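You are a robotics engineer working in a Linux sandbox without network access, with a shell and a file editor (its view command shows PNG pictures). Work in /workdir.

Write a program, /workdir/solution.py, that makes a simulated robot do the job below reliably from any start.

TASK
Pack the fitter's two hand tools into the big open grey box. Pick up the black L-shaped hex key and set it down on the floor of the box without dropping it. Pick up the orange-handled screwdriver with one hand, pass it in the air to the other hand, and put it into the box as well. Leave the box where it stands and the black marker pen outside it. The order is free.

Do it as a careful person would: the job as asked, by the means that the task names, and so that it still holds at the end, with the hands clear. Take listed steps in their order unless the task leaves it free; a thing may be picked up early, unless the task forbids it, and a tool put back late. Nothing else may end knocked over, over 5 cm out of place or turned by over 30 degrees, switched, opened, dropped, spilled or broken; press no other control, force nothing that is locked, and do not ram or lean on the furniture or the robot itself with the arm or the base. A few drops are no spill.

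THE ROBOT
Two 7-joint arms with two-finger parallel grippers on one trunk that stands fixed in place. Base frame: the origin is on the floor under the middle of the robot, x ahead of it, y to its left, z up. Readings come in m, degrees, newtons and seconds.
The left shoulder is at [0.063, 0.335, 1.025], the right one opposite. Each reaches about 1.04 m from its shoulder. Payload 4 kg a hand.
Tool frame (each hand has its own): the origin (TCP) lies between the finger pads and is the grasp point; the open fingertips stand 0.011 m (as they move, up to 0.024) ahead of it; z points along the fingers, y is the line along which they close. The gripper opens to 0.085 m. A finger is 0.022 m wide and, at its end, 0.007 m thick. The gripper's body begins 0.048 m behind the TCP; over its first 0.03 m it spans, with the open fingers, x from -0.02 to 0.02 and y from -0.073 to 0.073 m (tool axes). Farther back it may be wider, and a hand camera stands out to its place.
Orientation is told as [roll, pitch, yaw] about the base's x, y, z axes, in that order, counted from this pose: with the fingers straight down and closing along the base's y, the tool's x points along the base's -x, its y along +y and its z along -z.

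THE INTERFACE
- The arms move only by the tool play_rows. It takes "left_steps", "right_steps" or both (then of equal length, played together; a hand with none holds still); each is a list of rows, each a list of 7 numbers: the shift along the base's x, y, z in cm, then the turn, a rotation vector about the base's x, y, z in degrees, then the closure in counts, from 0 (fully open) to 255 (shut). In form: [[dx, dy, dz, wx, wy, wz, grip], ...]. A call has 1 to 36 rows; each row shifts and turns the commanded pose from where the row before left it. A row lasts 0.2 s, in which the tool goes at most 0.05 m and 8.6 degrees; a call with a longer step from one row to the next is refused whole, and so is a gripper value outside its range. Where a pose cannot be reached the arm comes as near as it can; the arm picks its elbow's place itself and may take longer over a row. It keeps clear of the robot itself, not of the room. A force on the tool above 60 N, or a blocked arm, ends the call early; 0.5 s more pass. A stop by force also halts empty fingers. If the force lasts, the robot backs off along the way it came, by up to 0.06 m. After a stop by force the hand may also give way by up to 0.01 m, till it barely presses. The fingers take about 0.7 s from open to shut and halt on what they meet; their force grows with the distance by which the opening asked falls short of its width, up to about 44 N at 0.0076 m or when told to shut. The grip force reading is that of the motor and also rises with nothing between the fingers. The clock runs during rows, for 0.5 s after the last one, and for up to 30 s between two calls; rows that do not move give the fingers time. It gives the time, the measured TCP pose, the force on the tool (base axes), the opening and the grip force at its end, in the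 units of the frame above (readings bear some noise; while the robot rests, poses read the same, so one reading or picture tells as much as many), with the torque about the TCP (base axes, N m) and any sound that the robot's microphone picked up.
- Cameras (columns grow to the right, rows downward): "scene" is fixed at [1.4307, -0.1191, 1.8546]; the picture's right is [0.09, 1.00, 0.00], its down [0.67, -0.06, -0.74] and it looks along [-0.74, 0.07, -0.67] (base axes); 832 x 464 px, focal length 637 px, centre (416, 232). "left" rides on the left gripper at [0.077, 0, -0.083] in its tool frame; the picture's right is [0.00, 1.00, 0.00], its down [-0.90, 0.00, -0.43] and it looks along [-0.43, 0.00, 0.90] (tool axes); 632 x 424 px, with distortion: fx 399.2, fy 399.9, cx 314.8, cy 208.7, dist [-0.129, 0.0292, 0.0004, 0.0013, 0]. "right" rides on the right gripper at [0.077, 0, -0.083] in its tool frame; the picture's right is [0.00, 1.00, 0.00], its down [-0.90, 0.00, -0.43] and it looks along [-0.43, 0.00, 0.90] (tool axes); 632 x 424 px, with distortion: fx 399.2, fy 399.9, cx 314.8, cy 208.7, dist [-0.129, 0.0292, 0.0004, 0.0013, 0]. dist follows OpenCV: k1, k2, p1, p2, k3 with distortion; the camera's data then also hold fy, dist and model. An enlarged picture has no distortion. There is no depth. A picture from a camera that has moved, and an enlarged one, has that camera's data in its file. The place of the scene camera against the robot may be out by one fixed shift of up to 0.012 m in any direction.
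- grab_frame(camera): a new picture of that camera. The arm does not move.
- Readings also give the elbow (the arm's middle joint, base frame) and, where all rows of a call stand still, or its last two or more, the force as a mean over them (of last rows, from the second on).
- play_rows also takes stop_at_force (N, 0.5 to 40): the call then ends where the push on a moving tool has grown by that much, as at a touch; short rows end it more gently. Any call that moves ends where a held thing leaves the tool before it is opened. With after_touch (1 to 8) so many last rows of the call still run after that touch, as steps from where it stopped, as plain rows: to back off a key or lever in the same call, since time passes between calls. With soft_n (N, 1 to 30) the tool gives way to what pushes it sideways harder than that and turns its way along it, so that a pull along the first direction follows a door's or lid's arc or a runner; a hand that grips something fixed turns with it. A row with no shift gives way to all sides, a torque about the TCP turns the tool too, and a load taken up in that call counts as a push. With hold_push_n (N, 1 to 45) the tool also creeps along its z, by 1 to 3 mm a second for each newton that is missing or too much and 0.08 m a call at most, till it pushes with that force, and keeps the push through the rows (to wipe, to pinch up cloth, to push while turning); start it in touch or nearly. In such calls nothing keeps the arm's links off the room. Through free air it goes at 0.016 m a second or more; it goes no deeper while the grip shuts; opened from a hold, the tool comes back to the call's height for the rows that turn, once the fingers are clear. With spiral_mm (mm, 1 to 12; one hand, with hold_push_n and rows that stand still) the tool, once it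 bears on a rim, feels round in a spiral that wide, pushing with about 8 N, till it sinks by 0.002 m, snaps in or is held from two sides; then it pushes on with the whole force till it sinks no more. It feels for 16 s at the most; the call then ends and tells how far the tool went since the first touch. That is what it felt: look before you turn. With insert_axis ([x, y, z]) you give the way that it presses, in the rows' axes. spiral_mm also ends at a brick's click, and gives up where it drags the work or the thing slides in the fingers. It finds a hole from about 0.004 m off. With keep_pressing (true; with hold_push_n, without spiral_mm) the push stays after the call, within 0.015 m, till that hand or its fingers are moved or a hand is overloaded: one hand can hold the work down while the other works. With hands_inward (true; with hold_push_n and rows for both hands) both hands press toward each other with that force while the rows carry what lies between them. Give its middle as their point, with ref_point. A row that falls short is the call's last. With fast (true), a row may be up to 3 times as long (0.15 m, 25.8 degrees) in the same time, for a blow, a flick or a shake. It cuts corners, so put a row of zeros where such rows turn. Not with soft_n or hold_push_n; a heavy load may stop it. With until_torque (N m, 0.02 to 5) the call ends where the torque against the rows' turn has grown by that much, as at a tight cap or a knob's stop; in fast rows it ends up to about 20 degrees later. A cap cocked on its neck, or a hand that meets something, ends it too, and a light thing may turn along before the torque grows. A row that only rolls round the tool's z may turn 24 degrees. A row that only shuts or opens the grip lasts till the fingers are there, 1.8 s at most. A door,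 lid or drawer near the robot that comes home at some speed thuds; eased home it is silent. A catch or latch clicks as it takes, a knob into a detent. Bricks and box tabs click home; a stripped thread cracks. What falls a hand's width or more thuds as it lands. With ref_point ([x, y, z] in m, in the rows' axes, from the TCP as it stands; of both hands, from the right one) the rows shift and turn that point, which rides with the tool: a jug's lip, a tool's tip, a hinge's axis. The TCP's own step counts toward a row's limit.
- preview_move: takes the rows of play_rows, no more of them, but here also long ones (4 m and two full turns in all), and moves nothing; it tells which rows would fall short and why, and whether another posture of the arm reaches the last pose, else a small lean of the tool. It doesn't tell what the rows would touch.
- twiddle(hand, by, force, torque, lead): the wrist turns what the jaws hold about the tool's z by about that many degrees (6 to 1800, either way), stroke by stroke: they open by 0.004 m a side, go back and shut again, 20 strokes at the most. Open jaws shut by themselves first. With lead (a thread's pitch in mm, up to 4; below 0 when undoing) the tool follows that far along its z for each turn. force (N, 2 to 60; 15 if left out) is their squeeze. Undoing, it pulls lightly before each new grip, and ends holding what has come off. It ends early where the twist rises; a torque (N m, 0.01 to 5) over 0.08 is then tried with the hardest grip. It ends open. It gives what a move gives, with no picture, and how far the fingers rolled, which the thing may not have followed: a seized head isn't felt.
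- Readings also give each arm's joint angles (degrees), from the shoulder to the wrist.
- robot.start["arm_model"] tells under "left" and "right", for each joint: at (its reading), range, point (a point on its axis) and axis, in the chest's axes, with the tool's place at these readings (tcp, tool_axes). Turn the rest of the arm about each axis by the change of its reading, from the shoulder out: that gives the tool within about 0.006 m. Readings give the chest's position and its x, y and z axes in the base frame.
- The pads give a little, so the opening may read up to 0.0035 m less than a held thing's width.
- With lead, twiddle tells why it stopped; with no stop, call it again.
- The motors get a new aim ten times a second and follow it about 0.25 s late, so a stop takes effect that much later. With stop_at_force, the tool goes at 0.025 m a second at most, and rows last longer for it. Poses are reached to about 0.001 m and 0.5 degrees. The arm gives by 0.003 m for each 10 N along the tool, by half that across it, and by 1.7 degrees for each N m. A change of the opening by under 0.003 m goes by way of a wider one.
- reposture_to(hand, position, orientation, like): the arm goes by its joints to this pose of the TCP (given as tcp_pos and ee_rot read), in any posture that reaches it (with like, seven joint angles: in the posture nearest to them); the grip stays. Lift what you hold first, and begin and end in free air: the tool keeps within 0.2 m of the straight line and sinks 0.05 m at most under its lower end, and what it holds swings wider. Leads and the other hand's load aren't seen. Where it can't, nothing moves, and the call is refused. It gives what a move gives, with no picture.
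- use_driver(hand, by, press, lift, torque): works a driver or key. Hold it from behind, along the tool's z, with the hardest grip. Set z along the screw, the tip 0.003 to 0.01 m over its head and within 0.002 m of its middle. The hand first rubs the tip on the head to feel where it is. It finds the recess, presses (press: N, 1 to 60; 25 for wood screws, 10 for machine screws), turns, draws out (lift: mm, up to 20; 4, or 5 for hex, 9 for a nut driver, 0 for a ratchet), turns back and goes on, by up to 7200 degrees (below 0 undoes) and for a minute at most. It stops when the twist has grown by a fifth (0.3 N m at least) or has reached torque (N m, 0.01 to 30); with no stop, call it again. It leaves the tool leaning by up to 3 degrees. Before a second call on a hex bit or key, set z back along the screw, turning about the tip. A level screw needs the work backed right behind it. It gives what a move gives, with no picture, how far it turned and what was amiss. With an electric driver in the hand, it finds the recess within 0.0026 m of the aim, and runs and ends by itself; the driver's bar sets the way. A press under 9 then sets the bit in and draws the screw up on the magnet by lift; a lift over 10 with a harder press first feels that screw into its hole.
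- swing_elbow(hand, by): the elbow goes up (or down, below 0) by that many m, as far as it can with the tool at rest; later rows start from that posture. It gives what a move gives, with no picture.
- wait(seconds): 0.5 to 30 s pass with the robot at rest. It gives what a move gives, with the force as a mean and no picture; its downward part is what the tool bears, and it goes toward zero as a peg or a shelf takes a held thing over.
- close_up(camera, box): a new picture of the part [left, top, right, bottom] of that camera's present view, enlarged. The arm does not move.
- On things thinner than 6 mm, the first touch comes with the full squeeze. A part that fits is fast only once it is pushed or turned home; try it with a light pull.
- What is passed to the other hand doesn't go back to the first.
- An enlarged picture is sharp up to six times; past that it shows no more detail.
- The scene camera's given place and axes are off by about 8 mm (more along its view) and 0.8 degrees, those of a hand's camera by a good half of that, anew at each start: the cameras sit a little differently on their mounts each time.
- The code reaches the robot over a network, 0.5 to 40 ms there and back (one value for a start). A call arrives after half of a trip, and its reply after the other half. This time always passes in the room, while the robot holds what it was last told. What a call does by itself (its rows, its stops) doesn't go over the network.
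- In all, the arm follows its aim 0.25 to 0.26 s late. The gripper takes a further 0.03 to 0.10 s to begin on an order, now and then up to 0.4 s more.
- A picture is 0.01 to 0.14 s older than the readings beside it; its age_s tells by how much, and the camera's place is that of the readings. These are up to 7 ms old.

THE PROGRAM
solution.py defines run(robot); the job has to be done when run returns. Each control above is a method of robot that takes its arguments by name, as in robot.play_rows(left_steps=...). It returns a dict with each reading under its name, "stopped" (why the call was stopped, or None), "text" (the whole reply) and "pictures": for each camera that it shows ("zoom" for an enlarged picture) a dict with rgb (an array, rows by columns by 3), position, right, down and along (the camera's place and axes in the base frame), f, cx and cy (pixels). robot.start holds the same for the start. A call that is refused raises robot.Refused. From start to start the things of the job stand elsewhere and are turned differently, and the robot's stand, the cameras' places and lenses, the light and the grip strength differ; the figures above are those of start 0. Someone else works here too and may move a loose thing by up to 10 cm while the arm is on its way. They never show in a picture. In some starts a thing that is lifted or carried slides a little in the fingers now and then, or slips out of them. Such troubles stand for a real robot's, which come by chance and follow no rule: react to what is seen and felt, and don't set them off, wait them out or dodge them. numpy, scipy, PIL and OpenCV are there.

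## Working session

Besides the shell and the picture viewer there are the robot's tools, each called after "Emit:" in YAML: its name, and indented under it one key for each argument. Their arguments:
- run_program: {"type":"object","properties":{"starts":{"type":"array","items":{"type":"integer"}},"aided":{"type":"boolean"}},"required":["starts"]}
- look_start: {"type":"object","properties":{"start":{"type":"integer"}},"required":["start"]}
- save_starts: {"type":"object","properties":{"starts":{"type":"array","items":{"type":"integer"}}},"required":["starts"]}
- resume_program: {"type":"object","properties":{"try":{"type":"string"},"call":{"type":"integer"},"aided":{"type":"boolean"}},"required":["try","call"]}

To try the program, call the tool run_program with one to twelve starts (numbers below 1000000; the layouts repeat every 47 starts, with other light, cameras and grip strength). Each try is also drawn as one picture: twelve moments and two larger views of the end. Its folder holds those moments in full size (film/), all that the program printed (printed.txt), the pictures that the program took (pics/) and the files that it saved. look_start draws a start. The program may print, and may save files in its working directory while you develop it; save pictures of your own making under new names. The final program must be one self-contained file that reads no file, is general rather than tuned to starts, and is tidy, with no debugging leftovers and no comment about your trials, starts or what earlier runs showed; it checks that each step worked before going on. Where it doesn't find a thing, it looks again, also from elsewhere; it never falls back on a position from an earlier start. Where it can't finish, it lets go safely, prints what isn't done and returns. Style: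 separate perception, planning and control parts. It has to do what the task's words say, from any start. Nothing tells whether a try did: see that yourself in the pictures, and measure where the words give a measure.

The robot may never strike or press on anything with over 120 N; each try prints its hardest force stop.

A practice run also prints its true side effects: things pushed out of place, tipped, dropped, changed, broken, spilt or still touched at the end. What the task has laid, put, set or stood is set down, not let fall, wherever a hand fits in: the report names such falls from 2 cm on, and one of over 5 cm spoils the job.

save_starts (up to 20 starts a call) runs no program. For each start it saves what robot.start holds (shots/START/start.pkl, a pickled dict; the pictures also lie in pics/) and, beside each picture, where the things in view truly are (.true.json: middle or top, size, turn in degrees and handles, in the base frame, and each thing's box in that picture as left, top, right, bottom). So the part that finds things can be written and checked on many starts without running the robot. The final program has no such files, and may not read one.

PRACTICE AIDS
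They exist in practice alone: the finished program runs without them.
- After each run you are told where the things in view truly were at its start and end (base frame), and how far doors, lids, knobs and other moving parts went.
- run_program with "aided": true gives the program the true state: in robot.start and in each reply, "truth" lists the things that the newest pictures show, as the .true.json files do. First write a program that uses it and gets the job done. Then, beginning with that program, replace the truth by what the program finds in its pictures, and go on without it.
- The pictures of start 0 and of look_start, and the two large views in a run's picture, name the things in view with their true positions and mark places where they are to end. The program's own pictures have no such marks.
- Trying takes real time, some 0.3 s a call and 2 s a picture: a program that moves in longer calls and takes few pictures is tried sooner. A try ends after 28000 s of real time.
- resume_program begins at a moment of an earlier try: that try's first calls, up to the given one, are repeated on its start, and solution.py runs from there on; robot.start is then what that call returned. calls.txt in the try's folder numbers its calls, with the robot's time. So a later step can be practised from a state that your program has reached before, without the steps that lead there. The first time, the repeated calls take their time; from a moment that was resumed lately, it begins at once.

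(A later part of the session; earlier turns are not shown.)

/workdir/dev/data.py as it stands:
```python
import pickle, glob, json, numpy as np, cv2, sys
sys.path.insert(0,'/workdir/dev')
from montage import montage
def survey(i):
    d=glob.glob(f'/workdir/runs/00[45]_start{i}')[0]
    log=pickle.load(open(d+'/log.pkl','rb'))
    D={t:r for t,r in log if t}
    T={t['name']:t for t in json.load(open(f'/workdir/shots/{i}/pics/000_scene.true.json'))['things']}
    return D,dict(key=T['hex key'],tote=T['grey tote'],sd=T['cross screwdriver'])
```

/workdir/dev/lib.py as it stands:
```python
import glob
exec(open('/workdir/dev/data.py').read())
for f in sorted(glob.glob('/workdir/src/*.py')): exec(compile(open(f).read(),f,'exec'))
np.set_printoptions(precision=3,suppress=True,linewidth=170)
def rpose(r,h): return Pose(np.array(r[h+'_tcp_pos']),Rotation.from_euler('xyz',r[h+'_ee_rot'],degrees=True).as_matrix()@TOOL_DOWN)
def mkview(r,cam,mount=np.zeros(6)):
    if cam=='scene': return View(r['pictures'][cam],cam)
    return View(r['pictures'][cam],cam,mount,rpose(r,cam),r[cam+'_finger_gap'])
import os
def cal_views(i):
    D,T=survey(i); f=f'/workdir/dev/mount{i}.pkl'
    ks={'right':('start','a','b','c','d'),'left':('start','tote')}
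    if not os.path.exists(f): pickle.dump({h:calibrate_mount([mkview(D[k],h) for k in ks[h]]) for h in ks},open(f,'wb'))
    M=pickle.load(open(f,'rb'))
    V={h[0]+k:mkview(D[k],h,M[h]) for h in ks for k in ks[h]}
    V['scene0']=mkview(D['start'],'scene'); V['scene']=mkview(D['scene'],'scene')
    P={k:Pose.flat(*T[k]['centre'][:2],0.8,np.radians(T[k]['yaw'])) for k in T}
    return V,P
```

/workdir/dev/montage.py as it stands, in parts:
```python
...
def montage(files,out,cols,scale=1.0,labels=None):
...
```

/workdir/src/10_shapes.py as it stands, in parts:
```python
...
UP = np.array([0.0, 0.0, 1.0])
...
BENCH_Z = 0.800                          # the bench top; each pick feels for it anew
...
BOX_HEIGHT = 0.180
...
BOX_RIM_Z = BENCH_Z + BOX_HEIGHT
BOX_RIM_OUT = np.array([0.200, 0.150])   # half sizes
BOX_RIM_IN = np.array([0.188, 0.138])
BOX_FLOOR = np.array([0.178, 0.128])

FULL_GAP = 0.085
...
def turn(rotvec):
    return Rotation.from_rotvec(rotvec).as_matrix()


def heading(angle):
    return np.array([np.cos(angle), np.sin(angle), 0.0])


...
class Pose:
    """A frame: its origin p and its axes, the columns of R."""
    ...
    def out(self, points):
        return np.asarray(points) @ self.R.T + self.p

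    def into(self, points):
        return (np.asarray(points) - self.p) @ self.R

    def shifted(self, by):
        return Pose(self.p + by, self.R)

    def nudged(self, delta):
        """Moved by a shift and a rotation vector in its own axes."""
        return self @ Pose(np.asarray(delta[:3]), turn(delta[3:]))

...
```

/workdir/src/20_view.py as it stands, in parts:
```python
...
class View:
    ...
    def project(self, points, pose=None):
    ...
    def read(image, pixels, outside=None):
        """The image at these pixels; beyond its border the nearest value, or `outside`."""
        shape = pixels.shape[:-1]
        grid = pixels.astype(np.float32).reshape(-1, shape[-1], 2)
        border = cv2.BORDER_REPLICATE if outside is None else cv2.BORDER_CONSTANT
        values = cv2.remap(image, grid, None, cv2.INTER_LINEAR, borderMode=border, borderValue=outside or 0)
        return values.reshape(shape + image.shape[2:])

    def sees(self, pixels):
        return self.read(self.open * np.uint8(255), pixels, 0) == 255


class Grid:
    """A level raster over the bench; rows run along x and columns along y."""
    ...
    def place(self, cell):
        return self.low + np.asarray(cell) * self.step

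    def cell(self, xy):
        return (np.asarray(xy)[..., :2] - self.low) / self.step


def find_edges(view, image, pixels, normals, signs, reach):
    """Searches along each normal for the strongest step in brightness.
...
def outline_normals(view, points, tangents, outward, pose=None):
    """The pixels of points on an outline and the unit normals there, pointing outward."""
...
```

View /workdir/dev/a.png

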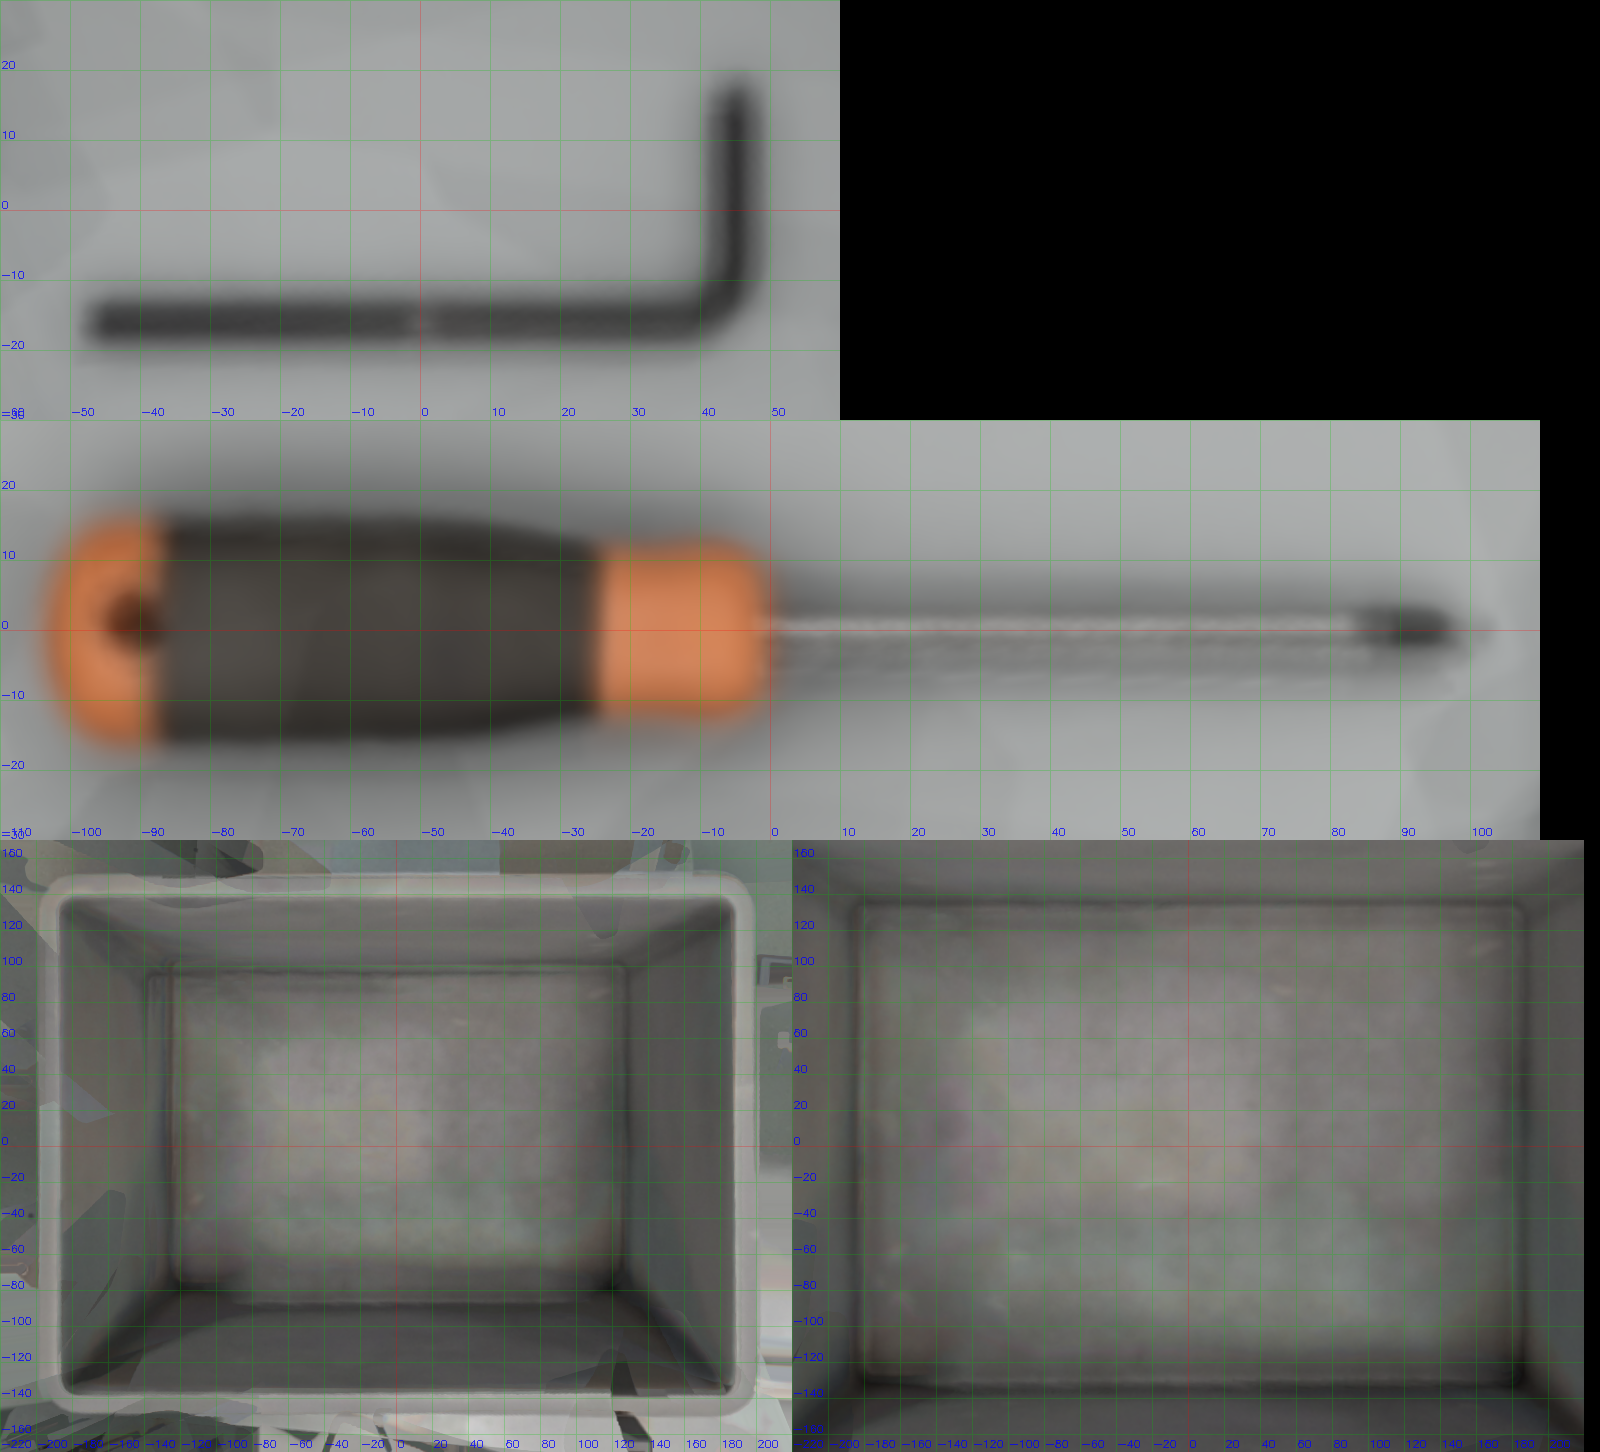

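```bash
cd /workdir; python3 - <<'E'
s=open('src/10_shapes.py').read()
s=s.replace("BOX_RIM_IN = np.array([0.188, 0.138])\nBOX_FLOOR = np.array([0.178, 0.128])\n",'''BOX_RIM_IN = np.array([0.187, 0.138])
BOX_FLOOR = np.array([0.182, 0.132])

# The key's frame: the origin is where its two arms' middle lines meet, the long arm runs along
# x and the short one along y. A key that lies on its other side has its z pointing down.
KEY_LONG, KEY_SHORT, KEY_RADIUS = 0.0922, 0.0335, 0.0025

# The screwdriver's frame: the origin is where the shaft leaves the handle; x points to the tip.
DRIVER_PROFILE = np.array([  # (x, radius)
    (-0.1030, 0.0030), (-0.1015, 0.0085), (-0.0975, 0.0132), (-0.0925, 0.0156), (-0.0865, 0.0162),
    (-0.0680, 0.0163), (-0.0490, 0.0162), (-0.0380, 0.0149), (-0.0245, 0.0121), (-0.0160, 0.0121),
    (-0.0080, 0.0128), (-0.0030, 0.0112), (0.0000, 0.0070), (0.0005, 0.0030), (0.1010, 0.0030)])
DRIVER_DARK = (-0.0865, -0.0245)         # the black grip between the two orange ends
DRIVER_RADIUS = 0.0155
''')
open('src/10_shapes.py','w').write(s)
E
cat > src/22_find.py <<'E'
WORK_LOW, WORK_HIGH = (0.25, -0.85), (1.25, 0.65)  # the part of the bench that the arms can reach


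@dataclass
class Sighting:
    pose: Pose
    score: float


def search_grid(near, step, radius):
    if near is None:
        return Grid(WORK_LOW, WORK_HIGH, step)
    return Grid(near[:2] - radius, near[:2] + radius, step)


def best_placements(grid, anchors, stations, count):
    """Tries a flat pattern at each anchor cell and at all turns; returns the best distinct ones.

    `stations` lists (map, points): the pattern scores the maps' values at its points.
    """
    cells = np.argwhere(anchors)
    if not len(cells):
        return []
    cells = cells[::1 + len(cells) // 12000]
    yaws = np.radians(np.arange(0, 360, 3))
    scores = np.zeros((len(yaws), len(cells)), np.float32)
    border = 60
    for values, points in stations:
        padded = np.pad(values.astype(np.float32), border)
        flat, stride = padded.ravel(), np.array([padded.shape[1], 1])
        base = (cells + border) @ stride
        for row, yaw in zip(scores, yaws):
            for offset in np.round(points @ turn(yaw * UP)[:2, :2].T / grid.step).astype(int) @ stride:
                row += flat[base + offset]
    top, turns, found = scores.max(axis=0), scores.argmax(axis=0), []
    while len(found) < count and top.max() > 0:
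        best = np.argmax(top)
        found.append((*grid.place(cells[best]), yaws[turns[best]]))
        top[np.linalg.norm(cells - cells[best], axis=1) * grid.step < 0.015] = 0
    return found


# ---------------------------------------------------------------- the hex key

def key_stations():
    """Points on the key's middle line, each with two points that lie on bare ground beside it."""
    rows = [((x, 0), (x, 0.0075), (x, -0.0075)) for x in np.linspace(0.016, KEY_LONG - 0.005, 10)]
    rows += [((0, y), (0.0075, y), (-0.0075, y)) for y in np.linspace(0.014, KEY_SHORT - 0.005, 4)]
    rows += [((0.0022, 0.0022), (0.010, 0.010), (-0.004, -0.004)),
             ((KEY_LONG - 0.0025, 0), (KEY_LONG + 0.003, 0), (KEY_LONG + 0.005, 0)),
             ((0, KEY_SHORT - 0.0025), (0, KEY_SHORT + 0.003), (0, KEY_SHORT + 0.005))]
    return np.pad(np.array(rows), ((0, 0), (0, 0), (0, 1)))


KEY_STATIONS = key_stations()


def key_contrasts(view, pose):
    """How much darker than the ground beside it each station is; and which stations are seen."""
    pixels = view.project(pose.out(KEY_STATIONS))
    grey = view.read(view.grey, pixels) + 8
    return 1 - grey[:, 0] / grey[:, 1:].min(axis=1), view.sees(pixels).all(axis=1)


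def find_key(view, ground, near=None):
    """Looks for a thin dark L that lies on the ground of that height."""
    z = ground + KEY_RADIUS
    grid = search_grid(near, 0.002, 0.2)
    pixels = view.project(grid.points(z))
    grey, seen = view.read(view.grey, pixels) + 8, view.sees(pixels)
    around = cv2.morphologyEx(grey, cv2.MORPH_CLOSE, cv2.getStructuringElement(cv2.MORPH_ELLIPSE, (7, 7)))
    thin = np.minimum(1 - grey / around, 0.4) * seen
    best = None
    for side in (1, -1):
        stations = KEY_STATIONS[..., :2] * (1, side)
        pattern = [(thin, stations[:, 0]), (-0.5 * thin, stations[:15, 1:].reshape(-1, 2))]
        for start in best_placements(grid, thin > 0.08, pattern, 4):
            def posed(v):
                flat = Pose.flat(start[0] + v[0], start[1] + v[1], z, start[2] + v[2] / 0.05)
                return Pose(flat.p, flat.R * (1, side, side))

            def misfit(v):
                contrast, open_ = key_contrasts(view, posed(v))
                return -np.sum(np.maximum(contrast, -0.1) * open_)

            simplex = np.r_[np.zeros((1, 3)), 0.002 * np.eye(3)]
            pose = posed(optimize.minimize(misfit, np.zeros(3), method="Nelder-Mead",
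                                           options=dict(initial_simplex=simplex, xatol=1e-4, fatol=1e-2)).x)
            contrast, open_ = key_contrasts(view, pose)
            marks = np.clip(contrast / 0.3, 0, 1) * open_
            score = min(marks[:10].mean(), 0.5 * marks[10:14].mean() + 0.5 * marks[14:].mean() + 0.1)
            score *= 0.5 + 0.5 * marks.mean()
            if best is None or score > best.score:
                best = Sighting(pose, score)
    return best if best and best.score > KEY_MIN else None


KEY_MIN = 0.0

# ---------------------------------------------------------------- the screwdriver


def orange_map(view):
    """From 0 to 1, how nearly each pixel has the handle's orange."""
    rgb = cv2.GaussianBlur(view.rgb, (0, 0), 0.6)
    plain = rgb[(np.ptp(rgb, axis=2) < 0.25 * view.grey) & (view.grey > 70) & (rgb.max(axis=2) < 250)]
    if len(plain) > 1000:
        cast = np.median(plain / plain.mean(axis=1, keepdims=True), axis=0)
        rgb = rgb / cast
    red, green, blue = np.moveaxis(rgb, 2, 0)
    warm = (red - blue) / (red + 12)
    hue = (green - blue) / np.maximum(red - blue, 1)
    return (np.clip((warm - 0.2) / 0.2, 0, 1) * np.clip((hue - 0.08) / 0.1, 0, 1)
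            * np.clip((0.64 - hue) / 0.1, 0, 1)).astype(np.float32)


def driver_rings(pose):
    angles = np.linspace(0, 2 * np.pi, 20, endpoint=False)
    x, radius = DRIVER_PROFILE.T[..., None]
    return pose.out(np.stack([x + 0 * angles, radius * np.cos(angles), radius * np.sin(angles)], -1))


def draw_orange(view, pose, corner, shape):
    """The orange of the handle as the camera would see it, in a window of the picture."""
    fine = 3
    rings = driver_rings(pose)[:-1]
    pixels = np.round(((view.project(rings) - corner + 0.5) * fine - 0.5) * 16).astype(np.int32)
    middles = (DRIVER_PROFILE[:-2, 0] + DRIVER_PROFILE[1:-1, 0]) / 2
    canvas = np.zeros((shape[0] * fine, shape[1] * fine), np.uint8)
    for part in np.argsort(-np.abs(middles - pose.into(view.pose.p)[0])):
        shade = 0 if DRIVER_DARK[0] < middles[part] < DRIVER_DARK[1] else 255
        cv2.fillConvexPoly(canvas, cv2.convexHull(pixels[part:part + 2].reshape(-1, 2)), shade, cv2.LINE_8, 4)
    return cv2.resize(canvas, shape[::-1], interpolation=cv2.INTER_AREA) / np.float32(255)


def fit_driver(views, pose, moves, spread=0.03):
    """Moves the screwdriver till its orange parts match the views.

    Each row of `moves` is a unit of one way in which it may move: a shift and a rotation vector,
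    about the handle's middle and in the base's axes. The score is the overlap that is reached.
    """
    middle = pose.out([-0.05, 0, 0])

    def posed(v):
        shift, rotvec = np.split(v @ moves, 2)
        return Pose(middle + shift + turn(rotvec) @ (pose.p - middle), turn(rotvec) @ pose.R)

    windows = []
    for view in views:
        outline = view.project(driver_rings(pose)[:-1]).reshape(-1, 2)
        scale = view.focal[0] / np.linalg.norm(middle - view.pose.p)
        low = np.maximum(outline.min(axis=0) - 0.025 * scale, 0).astype(int)
        high = np.minimum(outline.max(axis=0) + 0.025 * scale, view.grey.shape[::-1]).astype(int)
        if np.all(high - low > 8):
            part = np.s_[low[1]:high[1], low[0]:high[0]]
            windows.append((view, low, orange_map(view)[part] * view.open[part], view.open[part], scale))
    if not windows:
        return Sighting(pose, 0.0)

    def drawn(v):
        return [draw_orange(view, posed(v), low, seen.shape) * open_ for view, low, seen, open_, _ in windows]

    def misfit(v, blur):
        parts = [v / spread]
        for image, (_, _, seen, _, scale) in zip(drawn(v), windows):
            coarse = cv2.resize(image - seen, None, fx=700 / max(scale, 700), fy=700 / max(scale, 700),
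                                interpolation=cv2.INTER_AREA)
            parts.append(cv2.GaussianBlur(coarse, (0, 0), blur * min(scale, 700)).ravel())
        return np.concatenate(parts)

    v = np.zeros(len(moves))
    for blur in (0.006, 0.006, 0.006, 0.003, 0.003, 0.0012, 0.0012, 0.0012):
        slopes = [(misfit(v + step, blur) - misfit(v - step, blur)) / blur for step in np.eye(len(v)) * blur / 2]
        v -= np.clip(np.linalg.lstsq(np.transpose(slopes), misfit(v, blur), rcond=None)[0], -2 * blur, 2 * blur)
    both = either = 0
    for image, (_, _, seen, _, scale) in zip(drawn(v), windows):
        close = cv2.dilate(image, np.ones((int(0.012 * scale) | 1,) * 2)) > 0.5
        both += np.minimum(image, seen).sum() / scale ** 2
        either += np.maximum(image, seen * close).sum() / scale ** 2
    return Sighting(posed(v), both / max(either, 5e-4))


def plane_moves(normal, first):
    """Two shifts in a plane and the turn about its normal."""
    none = np.zeros(3)
    return np.array([np.r_[first, none], np.r_[np.cross(normal, first), none], np.r_[none, normal / 0.04]])


def find_driver(view, ground, near=None):
    """Looks for a handle with two orange ends and a black grip on the ground of that height."""
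    z = ground + DRIVER_RADIUS
    grid = search_grid(near, 0.003, 0.25)
    pixels = view.project(grid.points(z))
    seen = view.sees(pixels)
    orange, grey = view.read(orange_map(view), pixels) * seen, view.read(view.grey, pixels)
    if not np.any(orange > 0.5):
        return None
    dark = np.clip(2.5 - 2.5 * grey / np.percentile(grey[seen], 80), 0, 1) * (1 - orange) * seen
    neck = np.array(list(product((-0.008, 0, 0.008), (-0.007, 0.007))))
    cap = np.array([(-0.083, -0.010), (-0.083, 0.010), (-0.085, -0.004), (-0.085, 0.004), (-0.079, 0.012), (-0.079, -0.012)])
    grip = np.array(list(product((-0.02, -0.042, -0.066), (-0.007, 0.007))))
    pattern = [(orange, np.r_[neck, cap]), (dark - orange, grip)]
    best = None
    for x, y, yaw in best_placements(grid, orange > 0.5, pattern, 4):
        start = Pose.flat(x, y, z, yaw).nudged([0.012, 0, 0, 0, 0, 0])
        fit = fit_driver([view], start, plane_moves(UP, heading(yaw)))
        marks = [view.read(values, grid.cell(fit.pose.out(np.c_[points + (-0.012, 0), np.zeros(6)]))[:, ::-1], 0).mean()
                 for values, points in ((orange, neck), (orange, cap), (dark, grip))]
        fit.score *= min(1, 2 * min(marks))
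        if best is None or fit.score > best.score:
            best = fit
    return best if best and best.score > DRIVER_MIN else None


DRIVER_MIN = 0.0

# ---------------------------------------------------------------- the box


def rim_outline():
    """Points, tangents, outward directions and brightness steps of the rim's straight edges."""
    rows = []
    for (half, sign), axis, side in product(((BOX_RIM_OUT - 0.001, 0), (BOX_RIM_IN, 1)), (0, 1), (1, -1)):
        outward, tangent = side * np.eye(3)[axis], np.eye(3)[1 - axis]
        length = BOX_RIM_OUT[1 - axis] - 0.03
        for s in np.arange(-length, length + 0.001, 0.01):
            rows.append(np.r_[outward * half[axis] + s * tangent + BOX_HEIGHT * UP, tangent, outward, sign])
    rows = np.array(rows)
    return rows[:, :3], rows[:, 3:6], rows[:, 6:9], rows[:, 9]


def rim_places(views, count=4):
    """The likeliest poses of the box: where straight edges at the rim's height form its outline."""
    grid = Grid(np.subtract(WORK_LOW, 0.1), np.add(WORK_HIGH, 0.1), 0.005)
    fine = Grid(grid.low, grid.place(np.array(grid.shape) - 0.5), grid.step / 2)
    slopes = []
    for view in views:
        pixels = view.project(fine.points(BOX_RIM_Z))
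        grey = cv2.GaussianBlur(np.log(view.read(view.grey, pixels) + 15), (0, 0), 0.8)
        seen = cv2.erode(view.sees(pixels).astype(np.uint8), np.ones((5, 5)))
        slopes.append(np.array(np.gradient(grey)) * seen)
    points, _, outward, signs = rim_outline()
    border, found = 54, []
    total = np.zeros((90,) + grid.shape, np.float32)
    for scores, yaw in zip(total, np.radians(np.arange(0, 180, 2))):
        R = turn(yaw * UP)
        cells = np.round(points @ R.T / grid.step).astype(int)[:, :2] + border
        for axis in (0, 1):
            edges = 0
            for slope in slopes:
                across, along = np.tensordot(R[:2, [axis, 1 - axis]].T, slope, 1)
                edge = np.clip((np.abs(across) - 2.5 * np.abs(along)) / 0.015, 0, 1).astype(np.float32)
                edges = edges + np.array([cv2.dilate(edge * (side * across > 0), np.ones((2, 2)))[::2, ::2]
                                          for side in (1, -1)])[:, :grid.shape[0], :grid.shape[1]]
            up, down = np.pad(edges, ((0, 0), (border, border), (border, border)))
            either = 0.5 * (up + down)
            for (i, j), side, sign in list(zip(cells, outward[:, axis], signs))[::2]:
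                if side:
                    scores += (either if sign == 0 else up if side > 0 else down)[i:i + grid.shape[0], j:j + grid.shape[1]]
    for _ in range(count):
        k, i, j = np.unravel_index(np.argmax(total), total.shape)
        found.append(Pose.flat(*grid.place((i, j)), BENCH_Z, np.radians(2 * k)))
        total[np.arange(k - 4, k + 5) % 90, max(i - 3, 0):i + 4, max(j - 3, 0):j + 4] = 0
    return found


def fit_box(views, pose):
    """Fits the box to the rim's edges in the views.

    The score is the share of the visible rim that agrees; it is zero if too little of the rim
    agrees to fix the box in both directions.
    """
    points, tangents, outward, signs = rim_outline()
    v = np.array([*pose.p[:2], pose.yaw])
    for reach in (0.010, 0.006, 0.004):
        pose, matches = Pose.flat(v[0], v[1], BENCH_Z, v[2]), []
        for view in views:
            pixels, normals = outline_normals(view, pose.out(points), tangents @ pose.R.T, outward @ pose.R.T)
            scale = view.focal[0] / np.linalg.norm(pose.p + BOX_HEIGHT * UP - view.pose.p)
            found, strength = find_edges(view, np.log(view.grey + 15), pixels, normals, signs,
                                         max(2.0, np.round(reach * scale)))
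            seen = view.sees(pixels)
            matches.append((view, found, normals / scale, seen, seen & (strength > 0.008)))

        def misfit(v):
            at = Pose.flat(v[0], v[1], BENCH_Z, v[2]).out(points)
            return np.concatenate([np.sum((view.project(at) - found) * normals, axis=1) * clear
                                   for view, found, normals, _, clear in matches])

        fit = optimize.least_squares(misfit, v, loss="cauchy", f_scale=0.0015, x_scale=(1, 1, 5))
        v = fit.x
    seen, clear = (np.array([match[k] for match in matches]) for k in (3, 4))
    agree = clear & (np.abs(fit.fun).reshape(clear.shape) < 0.0025)
    fixed = all((agree.any(axis=0) & (outward[:, axis] != 0)).sum() >= 20 for axis in (0, 1))
    return Sighting(Pose.flat(v[0], v[1], BENCH_Z, v[2]), fixed * agree.sum() / max(seen.sum(), 1))


def find_box(views):
    best = max((fit_box(views, pose) for pose in rim_places(views)), key=lambda fit: fit.score)
    return best if best.score > BOX_MIN else None


BOX_MIN = -1


E
cat >> dev/lib.py <<'E'
def truth_poses(P):
    k=P['key'].nudged([0.0447,-0.0155,0.0025,0,0,0]); key=Pose(k.p,k.R*(-1,1,-1))
    return dict(key=key,sd=P['sd'].shifted([0,0,DRIVER_RADIUS]),tote=P['tote'])
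def perr(s,t,sym=2*np.pi,at=(0,0,0)):
    if s is None: return 'none'
    d=(s.pose.out(at)-t.out(at))*1000; a=(s.pose.yaw-t.yaw+sym/2)%sym-sym/2
    if np.linalg.norm(d)>30 or abs(a)>.2: return 'WRONG(%.2f)'%s.score
    return '%.1f,%.1f,%.1f(%.2f)'%(d[0],d[1],np.degrees(a),s.score)
E
cat > dev/t_find.py <<'E'
exec(open('/workdir/dev/lib.py').read())
import time
what=sys.argv[1]
for i in range(20):
    V,P=cal_views(i); T=truth_poses(P); t=time.time()
    if what=='key': o=[perr(find_key(V[k],.8),T['key'],at=(.04,0,0)) for k in ('rstart','ra','rb','rd','ltote','scene0')]
    if what=='sd': o=[perr(find_driver(V[k],.8),T['sd'],at=(-.05,0,0)) for k in ('rstart','ra','rb','rd','ltote','scene0')]
    if what=='box': o=[perr(find_box([V[k] for k in ks]),T['tote'],np.pi) for ks in (('scene0',),('lstart','rstart'),('ltote',),('ltote','lstart','rd'))]
    print('%2d'%i,' '.join('%-21s'%x for x in o),round(time.time()-t,1))
E
export OMP_NUM_THREADS=1; (python3 dev/t_find.py key > dev/o1.txt 2>&1; python3 dev/t_find.py sd >> dev/o1.txt 2>&1) & python3 dev/t_find.py box; wait; cat dev/o1.txt
```

```text
 0 -17.5,9.6,0.3(0.85)   WRONG(0.54)           0.5,2.5,-0.1(0.97)    -0.5,-3.1,-0.1(0.80)  14.0
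 1 6.0,-4.0,0.2(0.97)    WRONG(0.56)           1.2,0.3,0.5(1.00)     0.8,-0.6,0.7(0.90)    12.7
 2 -3.0,17.7,-0.6(0.88)  WRONG(0.41)           -0.2,1.6,-0.2(0.97)   -0.5,1.6,-0.2(0.95)   12.6
 3 -3.1,10.6,-1.4(0.98)  WRONG(0.56)           -0.8,-1.1,-0.3(0.99)  -1.2,-1.2,-0.3(0.99)  12.4
 4 8.0,4.2,0.4(0.94)     -2.5,-0.6,-0.1(0.96)  0.2,0.3,0.3(1.00)     -0.5,-0.1,0.4(0.91)   12.2
 5 -16.1,3.5,0.2(0.78)   WRONG(0.44)           -1.4,-1.7,0.0(1.00)   -2.0,-1.4,-0.3(0.98)  14.4
 6 -1.9,-3.4,-0.2(0.87)  WRONG(0.48)           1.4,-2.9,-0.1(1.00)   1.2,-3.2,-0.1(0.92)   14.3
 7 -8.6,8.3,0.8(0.97)    WRONG(0.80)           -0.4,3.2,0.4(0.99)    -1.6,2.5,0.5(0.82)    14.9
 8 WRONG(0.73)           WRONG(0.65)           -0.2,0.3,-0.0(0.98)   -0.4,0.3,-0.1(0.94)   13.6
 9 -8.5,5.3,-0.3(0.80)   WRONG(0.69)           WRONG(1.00)           -1.9,1.2,0.7(0.90)    12.8
10 -1.9,19.9,-2.3(0.90)  WRONG(0.46)           0.9,3.3,-0.4(1.00)    1.2,3.2,-0.3(0.89)    12.6
11 -12.8,-9.9,0.6(0.78)  WRONG(0.47)           2.7,-2.7,-0.5(0.98)   2.7,-2.7,-0.5(0.98)   14.0
12 2.9,9.9,0.0(0.65)     -0.6,-1.2,0.1(0.97)   0.6,-0.5,0.1(0.99)    0.1,-0.6,0.1(0.98)    14.7
13 -0.9,8.7,0.3(0.99)    WRONG(0.64)           0.4,-3.0,0.3(1.00)    0.5,-2.7,0.1(0.95)    14.7
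14 WRONG(0.69)           WRONG(0.47)           -2.1,3.5,-0.1(0.99)   -2.1,3.5,-0.1(0.99)   14.6
15 0.7,0.7,-1.2(0.92)    WRONG(0.50)           2.2,0.1,-0.4(0.92)    2.3,0.1,-0.4(0.90)    16.5
16 -24.3,-10.4,1.0(0.92) WRONG(0.40)           -2.0,0.5,-0.5(1.00)   -12.2,0.9,-0.4(0.73)  18.7
17 5.4,-9.0,0.4(0.64)    WRONG(0.42)           2.8,-0.9,-0.3(1.00)   3.1,-1.0,-0.3(0.95)   17.2
18 -20.7,10.9,1.0(0.79)  WRONG(0.49)           0.5,2.2,-0.1(0.99)    0.1,1.1,0.4(0.78)     16.4
19 -28.4,2.9,-0.4(0.74)  WRONG(0.49)           -0.1,-0.8,0.0(0.93)   -1.1,-0.8,0.0(0.95)   17.3
 0 0.0,-0.8,-0.2(1.00)   0.0,-5.1,-0.4(1.00)   WRONG(1.00)           1.4,-2.1,-0.3(1.00)   -0.3,5.7,-0.2(1.00)   WRONG(0.89)           2.7
 1 -5.7,0.4,0.8(1.00)    -1.6,-0.3,0.6(1.00)   -0.6,-2.0,-0.0(1.00)  -0.5,0.5,0.1(1.00)    WRONG(0.81)           2.9,5.1,-0.3(1.00)    2.7
 2 -4.8,-0.4,0.5(1.00)   2.0,-1.8,1.1(1.00)    2.9,-3.1,1.0(0.62)    3.1,-0.3,0.1(1.00)    WRONG(0.83)           WRONG(0.88)           2.3
 3 -0.9,-0.6,0.4(1.00)   -0.7,-2.1,0.3(1.00)   WRONG(0.93)           2.1,-0.2,0.4(1.00)    WRONG(0.88)           -21.3,10.4,-0.8(1.00) 2.9
 4 -6.4,1.9,-0.3(1.00)   2.8,-0.1,-0.7(1.00)   2.2,-0.3,-0.3(1.00)   6.2,0.1,-0.5(1.00)    WRONG(0.85)           10.1,4.7,-0.6(0.98)   2.9
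 5 -3.7,0.1,0.7(1.00)    1.0,-0.2,0.3(1.00)    0.7,-2.4,-0.3(1.00)   0.7,0.6,-0.0(1.00)    WRONG(0.82)           -11.2,-1.4,0.6(1.00)  2.4
 6 -5.4,-0.2,-0.6(1.00)  -1.0,2.0,-0.2(1.00)   1.4,0.5,-2.3(1.00)    1.0,4.1,0.1(1.00)     1.9,-3.0,-0.0(1.00)   -1.3,-6.4,0.1(1.00)   2.5
 7 -0.1,2.0,0.3(1.00)    WRONG(1.00)           WRONG(0.76)           -0.6,-0.8,0.6(1.00)   WRONG(0.91)           -10.3,6.8,0.7(1.00)   2.6
 8 -0.6,1.0,0.4(1.00)    -0.7,-1.5,0.5(1.00)   WRONG(0.76)           -0.8,-1.2,0.0(1.00)   WRONG(0.90)           WRONG(1.00)           2.3
 9 -3.0,-1.8,0.2(1.00)   -1.1,3.2,0.6(1.00)    0.5,1.7,-0.2(1.00)    1.1,4.5,0.3(1.00)     -3.4,3.7,0.3(1.00)    -13.7,3.7,-0.6(1.00)  2.6
10 -2.7,0.3,-0.0(1.00)   WRONG(1.00)           WRONG(0.67)           1.9,1.5,-0.8(1.00)    WRONG(0.81)           WRONG(0.99)           2.5
11 1.6,-1.8,-0.4(1.00)   -1.2,1.1,-2.2(1.00)   WRONG(0.67)           0.6,2.5,0.2(1.00)     WRONG(0.90)           -12.8,-18.3,0.9(1.00) 2.4
12 -1.6,-0.3,0.1(1.00)   WRONG(1.00)           1.2,-0.1,-0.7(1.00)   2.1,4.9,-0.0(1.00)    WRONG(0.95)           0.7,10.7,-0.1(0.99)   2.6
13 -1.3,1.7,0.3(1.00)    -0.9,1.1,2.8(1.00)    0.6,-1.2,0.5(1.00)    0.3,2.9,0.1(1.00)     WRONG(0.71)           -1.5,13.5,0.9(1.00)   2.7
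14 -2.5,-2.0,-0.7(1.00)  WRONG(0.99)           WRONG(0.80)           WRONG(0.85)           WRONG(0.90)           WRONG(1.00)           2.3
15 3.2,-0.7,0.8(1.00)    -3.4,0.7,1.2(1.00)    -1.3,1.4,0.2(1.00)    -1.8,2.8,-0.1(1.00)   WRONG(0.72)           1.2,10.7,-0.8(1.00)   2.4
16 -1.2,-0.9,0.1(0.98)   -1.5,1.9,0.4(1.00)    1.6,1.2,0.3(1.00)     -0.0,4.9,0.4(0.84)    WRONG(0.65)           WRONG(0.72)           2.5
17 -2.9,1.1,0.3(1.00)    -3.4,-3.0,0.6(1.00)   WRONG(0.96)           -1.2,-2.3,0.4(1.00)   WRONG(0.83)           WRONG(0.95)           2.5
18 -1.6,-0.9,-0.4(1.00)  2.4,-0.3,0.5(1.00)    WRONG(0.69)           2.8,1.2,0.5(1.00)     WRONG(0.87)           -15.0,5.2,1.5(1.00)   2.7
19 -1.4,-2.3,0.5(1.00)   0.7,-0.1,0.4(1.00)    WRONG(0.73)           1.8,1.8,0.5(1.00)     WRONG(0.78)           -25.0,-7.2,0.6(1.00)  2.7
 0 1.3,0.2,-0.7(0.82)    -0.5,-2.1,-0.5(0.86)  WRONG(0.19)           WRONG(0.51)           WRONG(0.62)           -21.8,5.5,1.7(0.80)   4.0
 1 -3.6,-0.9,-2.2(0.80)  -0.1,-1.5,0.0(0.85)   WRONG(0.29)           WRONG(0.46)           0.7,0.6,-0.2(0.81)    4.5,6.8,0.3(0.82)     4.0
 2 -4.2,-0.2,-1.2(0.78)  2.6,-1.4,-0.7(0.85)   2.3,-1.2,-0.7(0.85)   2.3,0.4,0.2(0.86)     WRONG(0.40)           -6.5,20.0,-0.8(0.75)  3.9
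 3 WRONG(0.49)           1.4,-1.4,-0.4(0.84)   1.1,-0.6,0.6(0.85)    1.2,-0.3,-1.9(0.84)   WRONG(0.06)           -20.1,5.1,-0.7(0.80)  4.1
 4 -4.5,3.0,2.6(0.84)    4.6,-1.8,-0.1(0.83)   4.6,-2.1,-1.4(0.84)   WRONG(0.48)           WRONG(0.35)           10.4,4.3,-1.7(0.71)   4.2
 5 -2.8,-0.5,1.6(0.80)   1.4,-3.1,-0.2(0.82)   WRONG(0.21)           1.6,-1.9,-0.9(0.83)   WRONG(0.03)           -13.4,-0.5,-0.2(0.78) 4.2
 6 -4.0,-0.4,-2.3(0.80)  1.3,2.0,-0.1(0.86)    WRONG(0.25)           1.5,2.1,0.7(0.84)     WRONG(0.64)           -2.8,-6.1,1.2(0.84)   4.2
 7 0.5,1.2,-1.8(0.82)    -0.9,-2.0,0.3(0.92)   WRONG(0.19)           -1.6,-2.9,1.3(0.85)   WRONG(0.17)           -11.9,5.5,1.8(0.85)   4.2
 8 -0.2,0.4,2.9(0.82)    0.1,-1.4,-0.0(0.85)   1.4,-1.2,-0.9(0.81)   0.5,-2.2,-1.4(0.82)   WRONG(0.13)           WRONG(0.77)           4.3
 9 -2.0,-2.3,2.0(0.63)   1.0,3.1,-0.3(0.85)    1.4,3.1,-0.9(0.82)    1.8,3.7,-2.0(0.83)    none                  -13.8,4.2,0.0(0.81)   3.8
10 -1.8,-0.7,0.5(0.81)   1.0,-0.5,1.5(0.85)    WRONG(0.20)           WRONG(0.18)           WRONG(0.01)           WRONG(0.77)           4.8
11 WRONG(0.42)           -1.4,1.6,0.5(0.84)    -0.7,1.0,0.0(0.87)    -1.0,2.6,-1.2(0.07)   WRONG(0.14)           -6.6,-18.9,-0.3(0.80) 5.0
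12 -0.6,-0.6,-1.7(0.79)  0.4,2.1,0.2(0.88)     WRONG(0.18)           0.6,2.6,1.1(0.82)     1.1,1.3,-0.4(0.79)    -0.4,8.1,-2.1(0.82)   4.6
13 -0.5,2.0,2.4(0.83)    -0.4,0.3,-0.2(0.84)   -0.6,0.5,-1.8(0.84)   WRONG(0.49)           WRONG(0.12)           -1.0,16.2,-0.4(0.62)  4.2
14 -3.2,0.0,-2.8(0.83)   0.0,-0.4,-0.7(0.83)   0.2,-0.8,1.3(0.86)    0.3,0.6,-0.3(0.81)    none                  14.6,21.8,2.3(0.82)   3.9
15 1.7,-0.7,-2.2(0.81)   -2.1,-0.6,-0.4(0.85)  WRONG(0.60)           -2.4,-1.1,0.8(0.69)   WRONG(0.17)           1.4,9.9,-0.1(0.77)    3.9
16 -0.3,-1.3,-2.0(0.80)  1.0,2.0,0.0(0.87)     WRONG(0.23)           1.5,1.5,0.1(0.35)     WRONG(0.33)           WRONG(0.79)           4.1
17 -1.6,1.7,-0.2(0.65)   -1.1,-0.4,0.4(0.87)   -1.1,-1.2,0.8(0.82)   -0.5,0.4,-1.3(0.83)   WRONG(0.14)           WRONG(0.82)           3.8
18 -1.3,-0.5,1.8(0.79)   2.5,0.8,2.3(0.86)     2.5,-0.3,0.2(0.86)    WRONG(0.36)           WRONG(0.17)           -6.2,3.4,-0.3(0.82)   4.2
19 -0.9,-1.6,-2.8(0.82)  1.2,-0.2,-0.0(0.86)   0.8,0.5,1.5(0.83)     WRONG(0.54)           WRONG(0.30)           WRONG(0.80)           4.2
```

```bash
cd /workdir; cat > dev/t_fp.py <<'E'
exec(open('/workdir/dev/lib.py').read())
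ims=[];lab=[]
for i,k in [(0,'rb'),(0,'scene0'),(3,'rb'),(7,'ra'),(10,'ra'),(12,'ra'),(12,'ltote'),(14,'ra'),(14,'rd'),(17,'rb'),(17,'scene0'),(7,'ltote'),(8,'ltote'),(11,'ltote'),(2,'rb'),(16,'rd'),(6,'rb'),(13,'ra')]:
    V,P=cal_views(i); v=V[k]; s=find_key(v,.8); T=truth_poses(P)
    im=v.rgb[...,::-1].astype(np.uint8).copy(); im=cv2.resize(im,None,fx=2,fy=2)
    for q in v.project(s.pose.out(KEY_STATIONS[:,0])): cv2.circle(im,tuple((q*2+.5).round().astype(int)),1,(0,0,255),-1)
    c=(v.project(s.pose.out([.04,.01,0]))*2).astype(int); im=np.pad(im,((130,130),(130,130),(0,0)))
    ims.append(im[c[1]:c[1]+260,c[0]:c[0]+260]); lab.append(f'{i}{k} {s.score:.2f}')
montage(ims,'dev/a.png',6,1,lab)
E
python3 dev/t_fp.py
```

```text
(no output)
```

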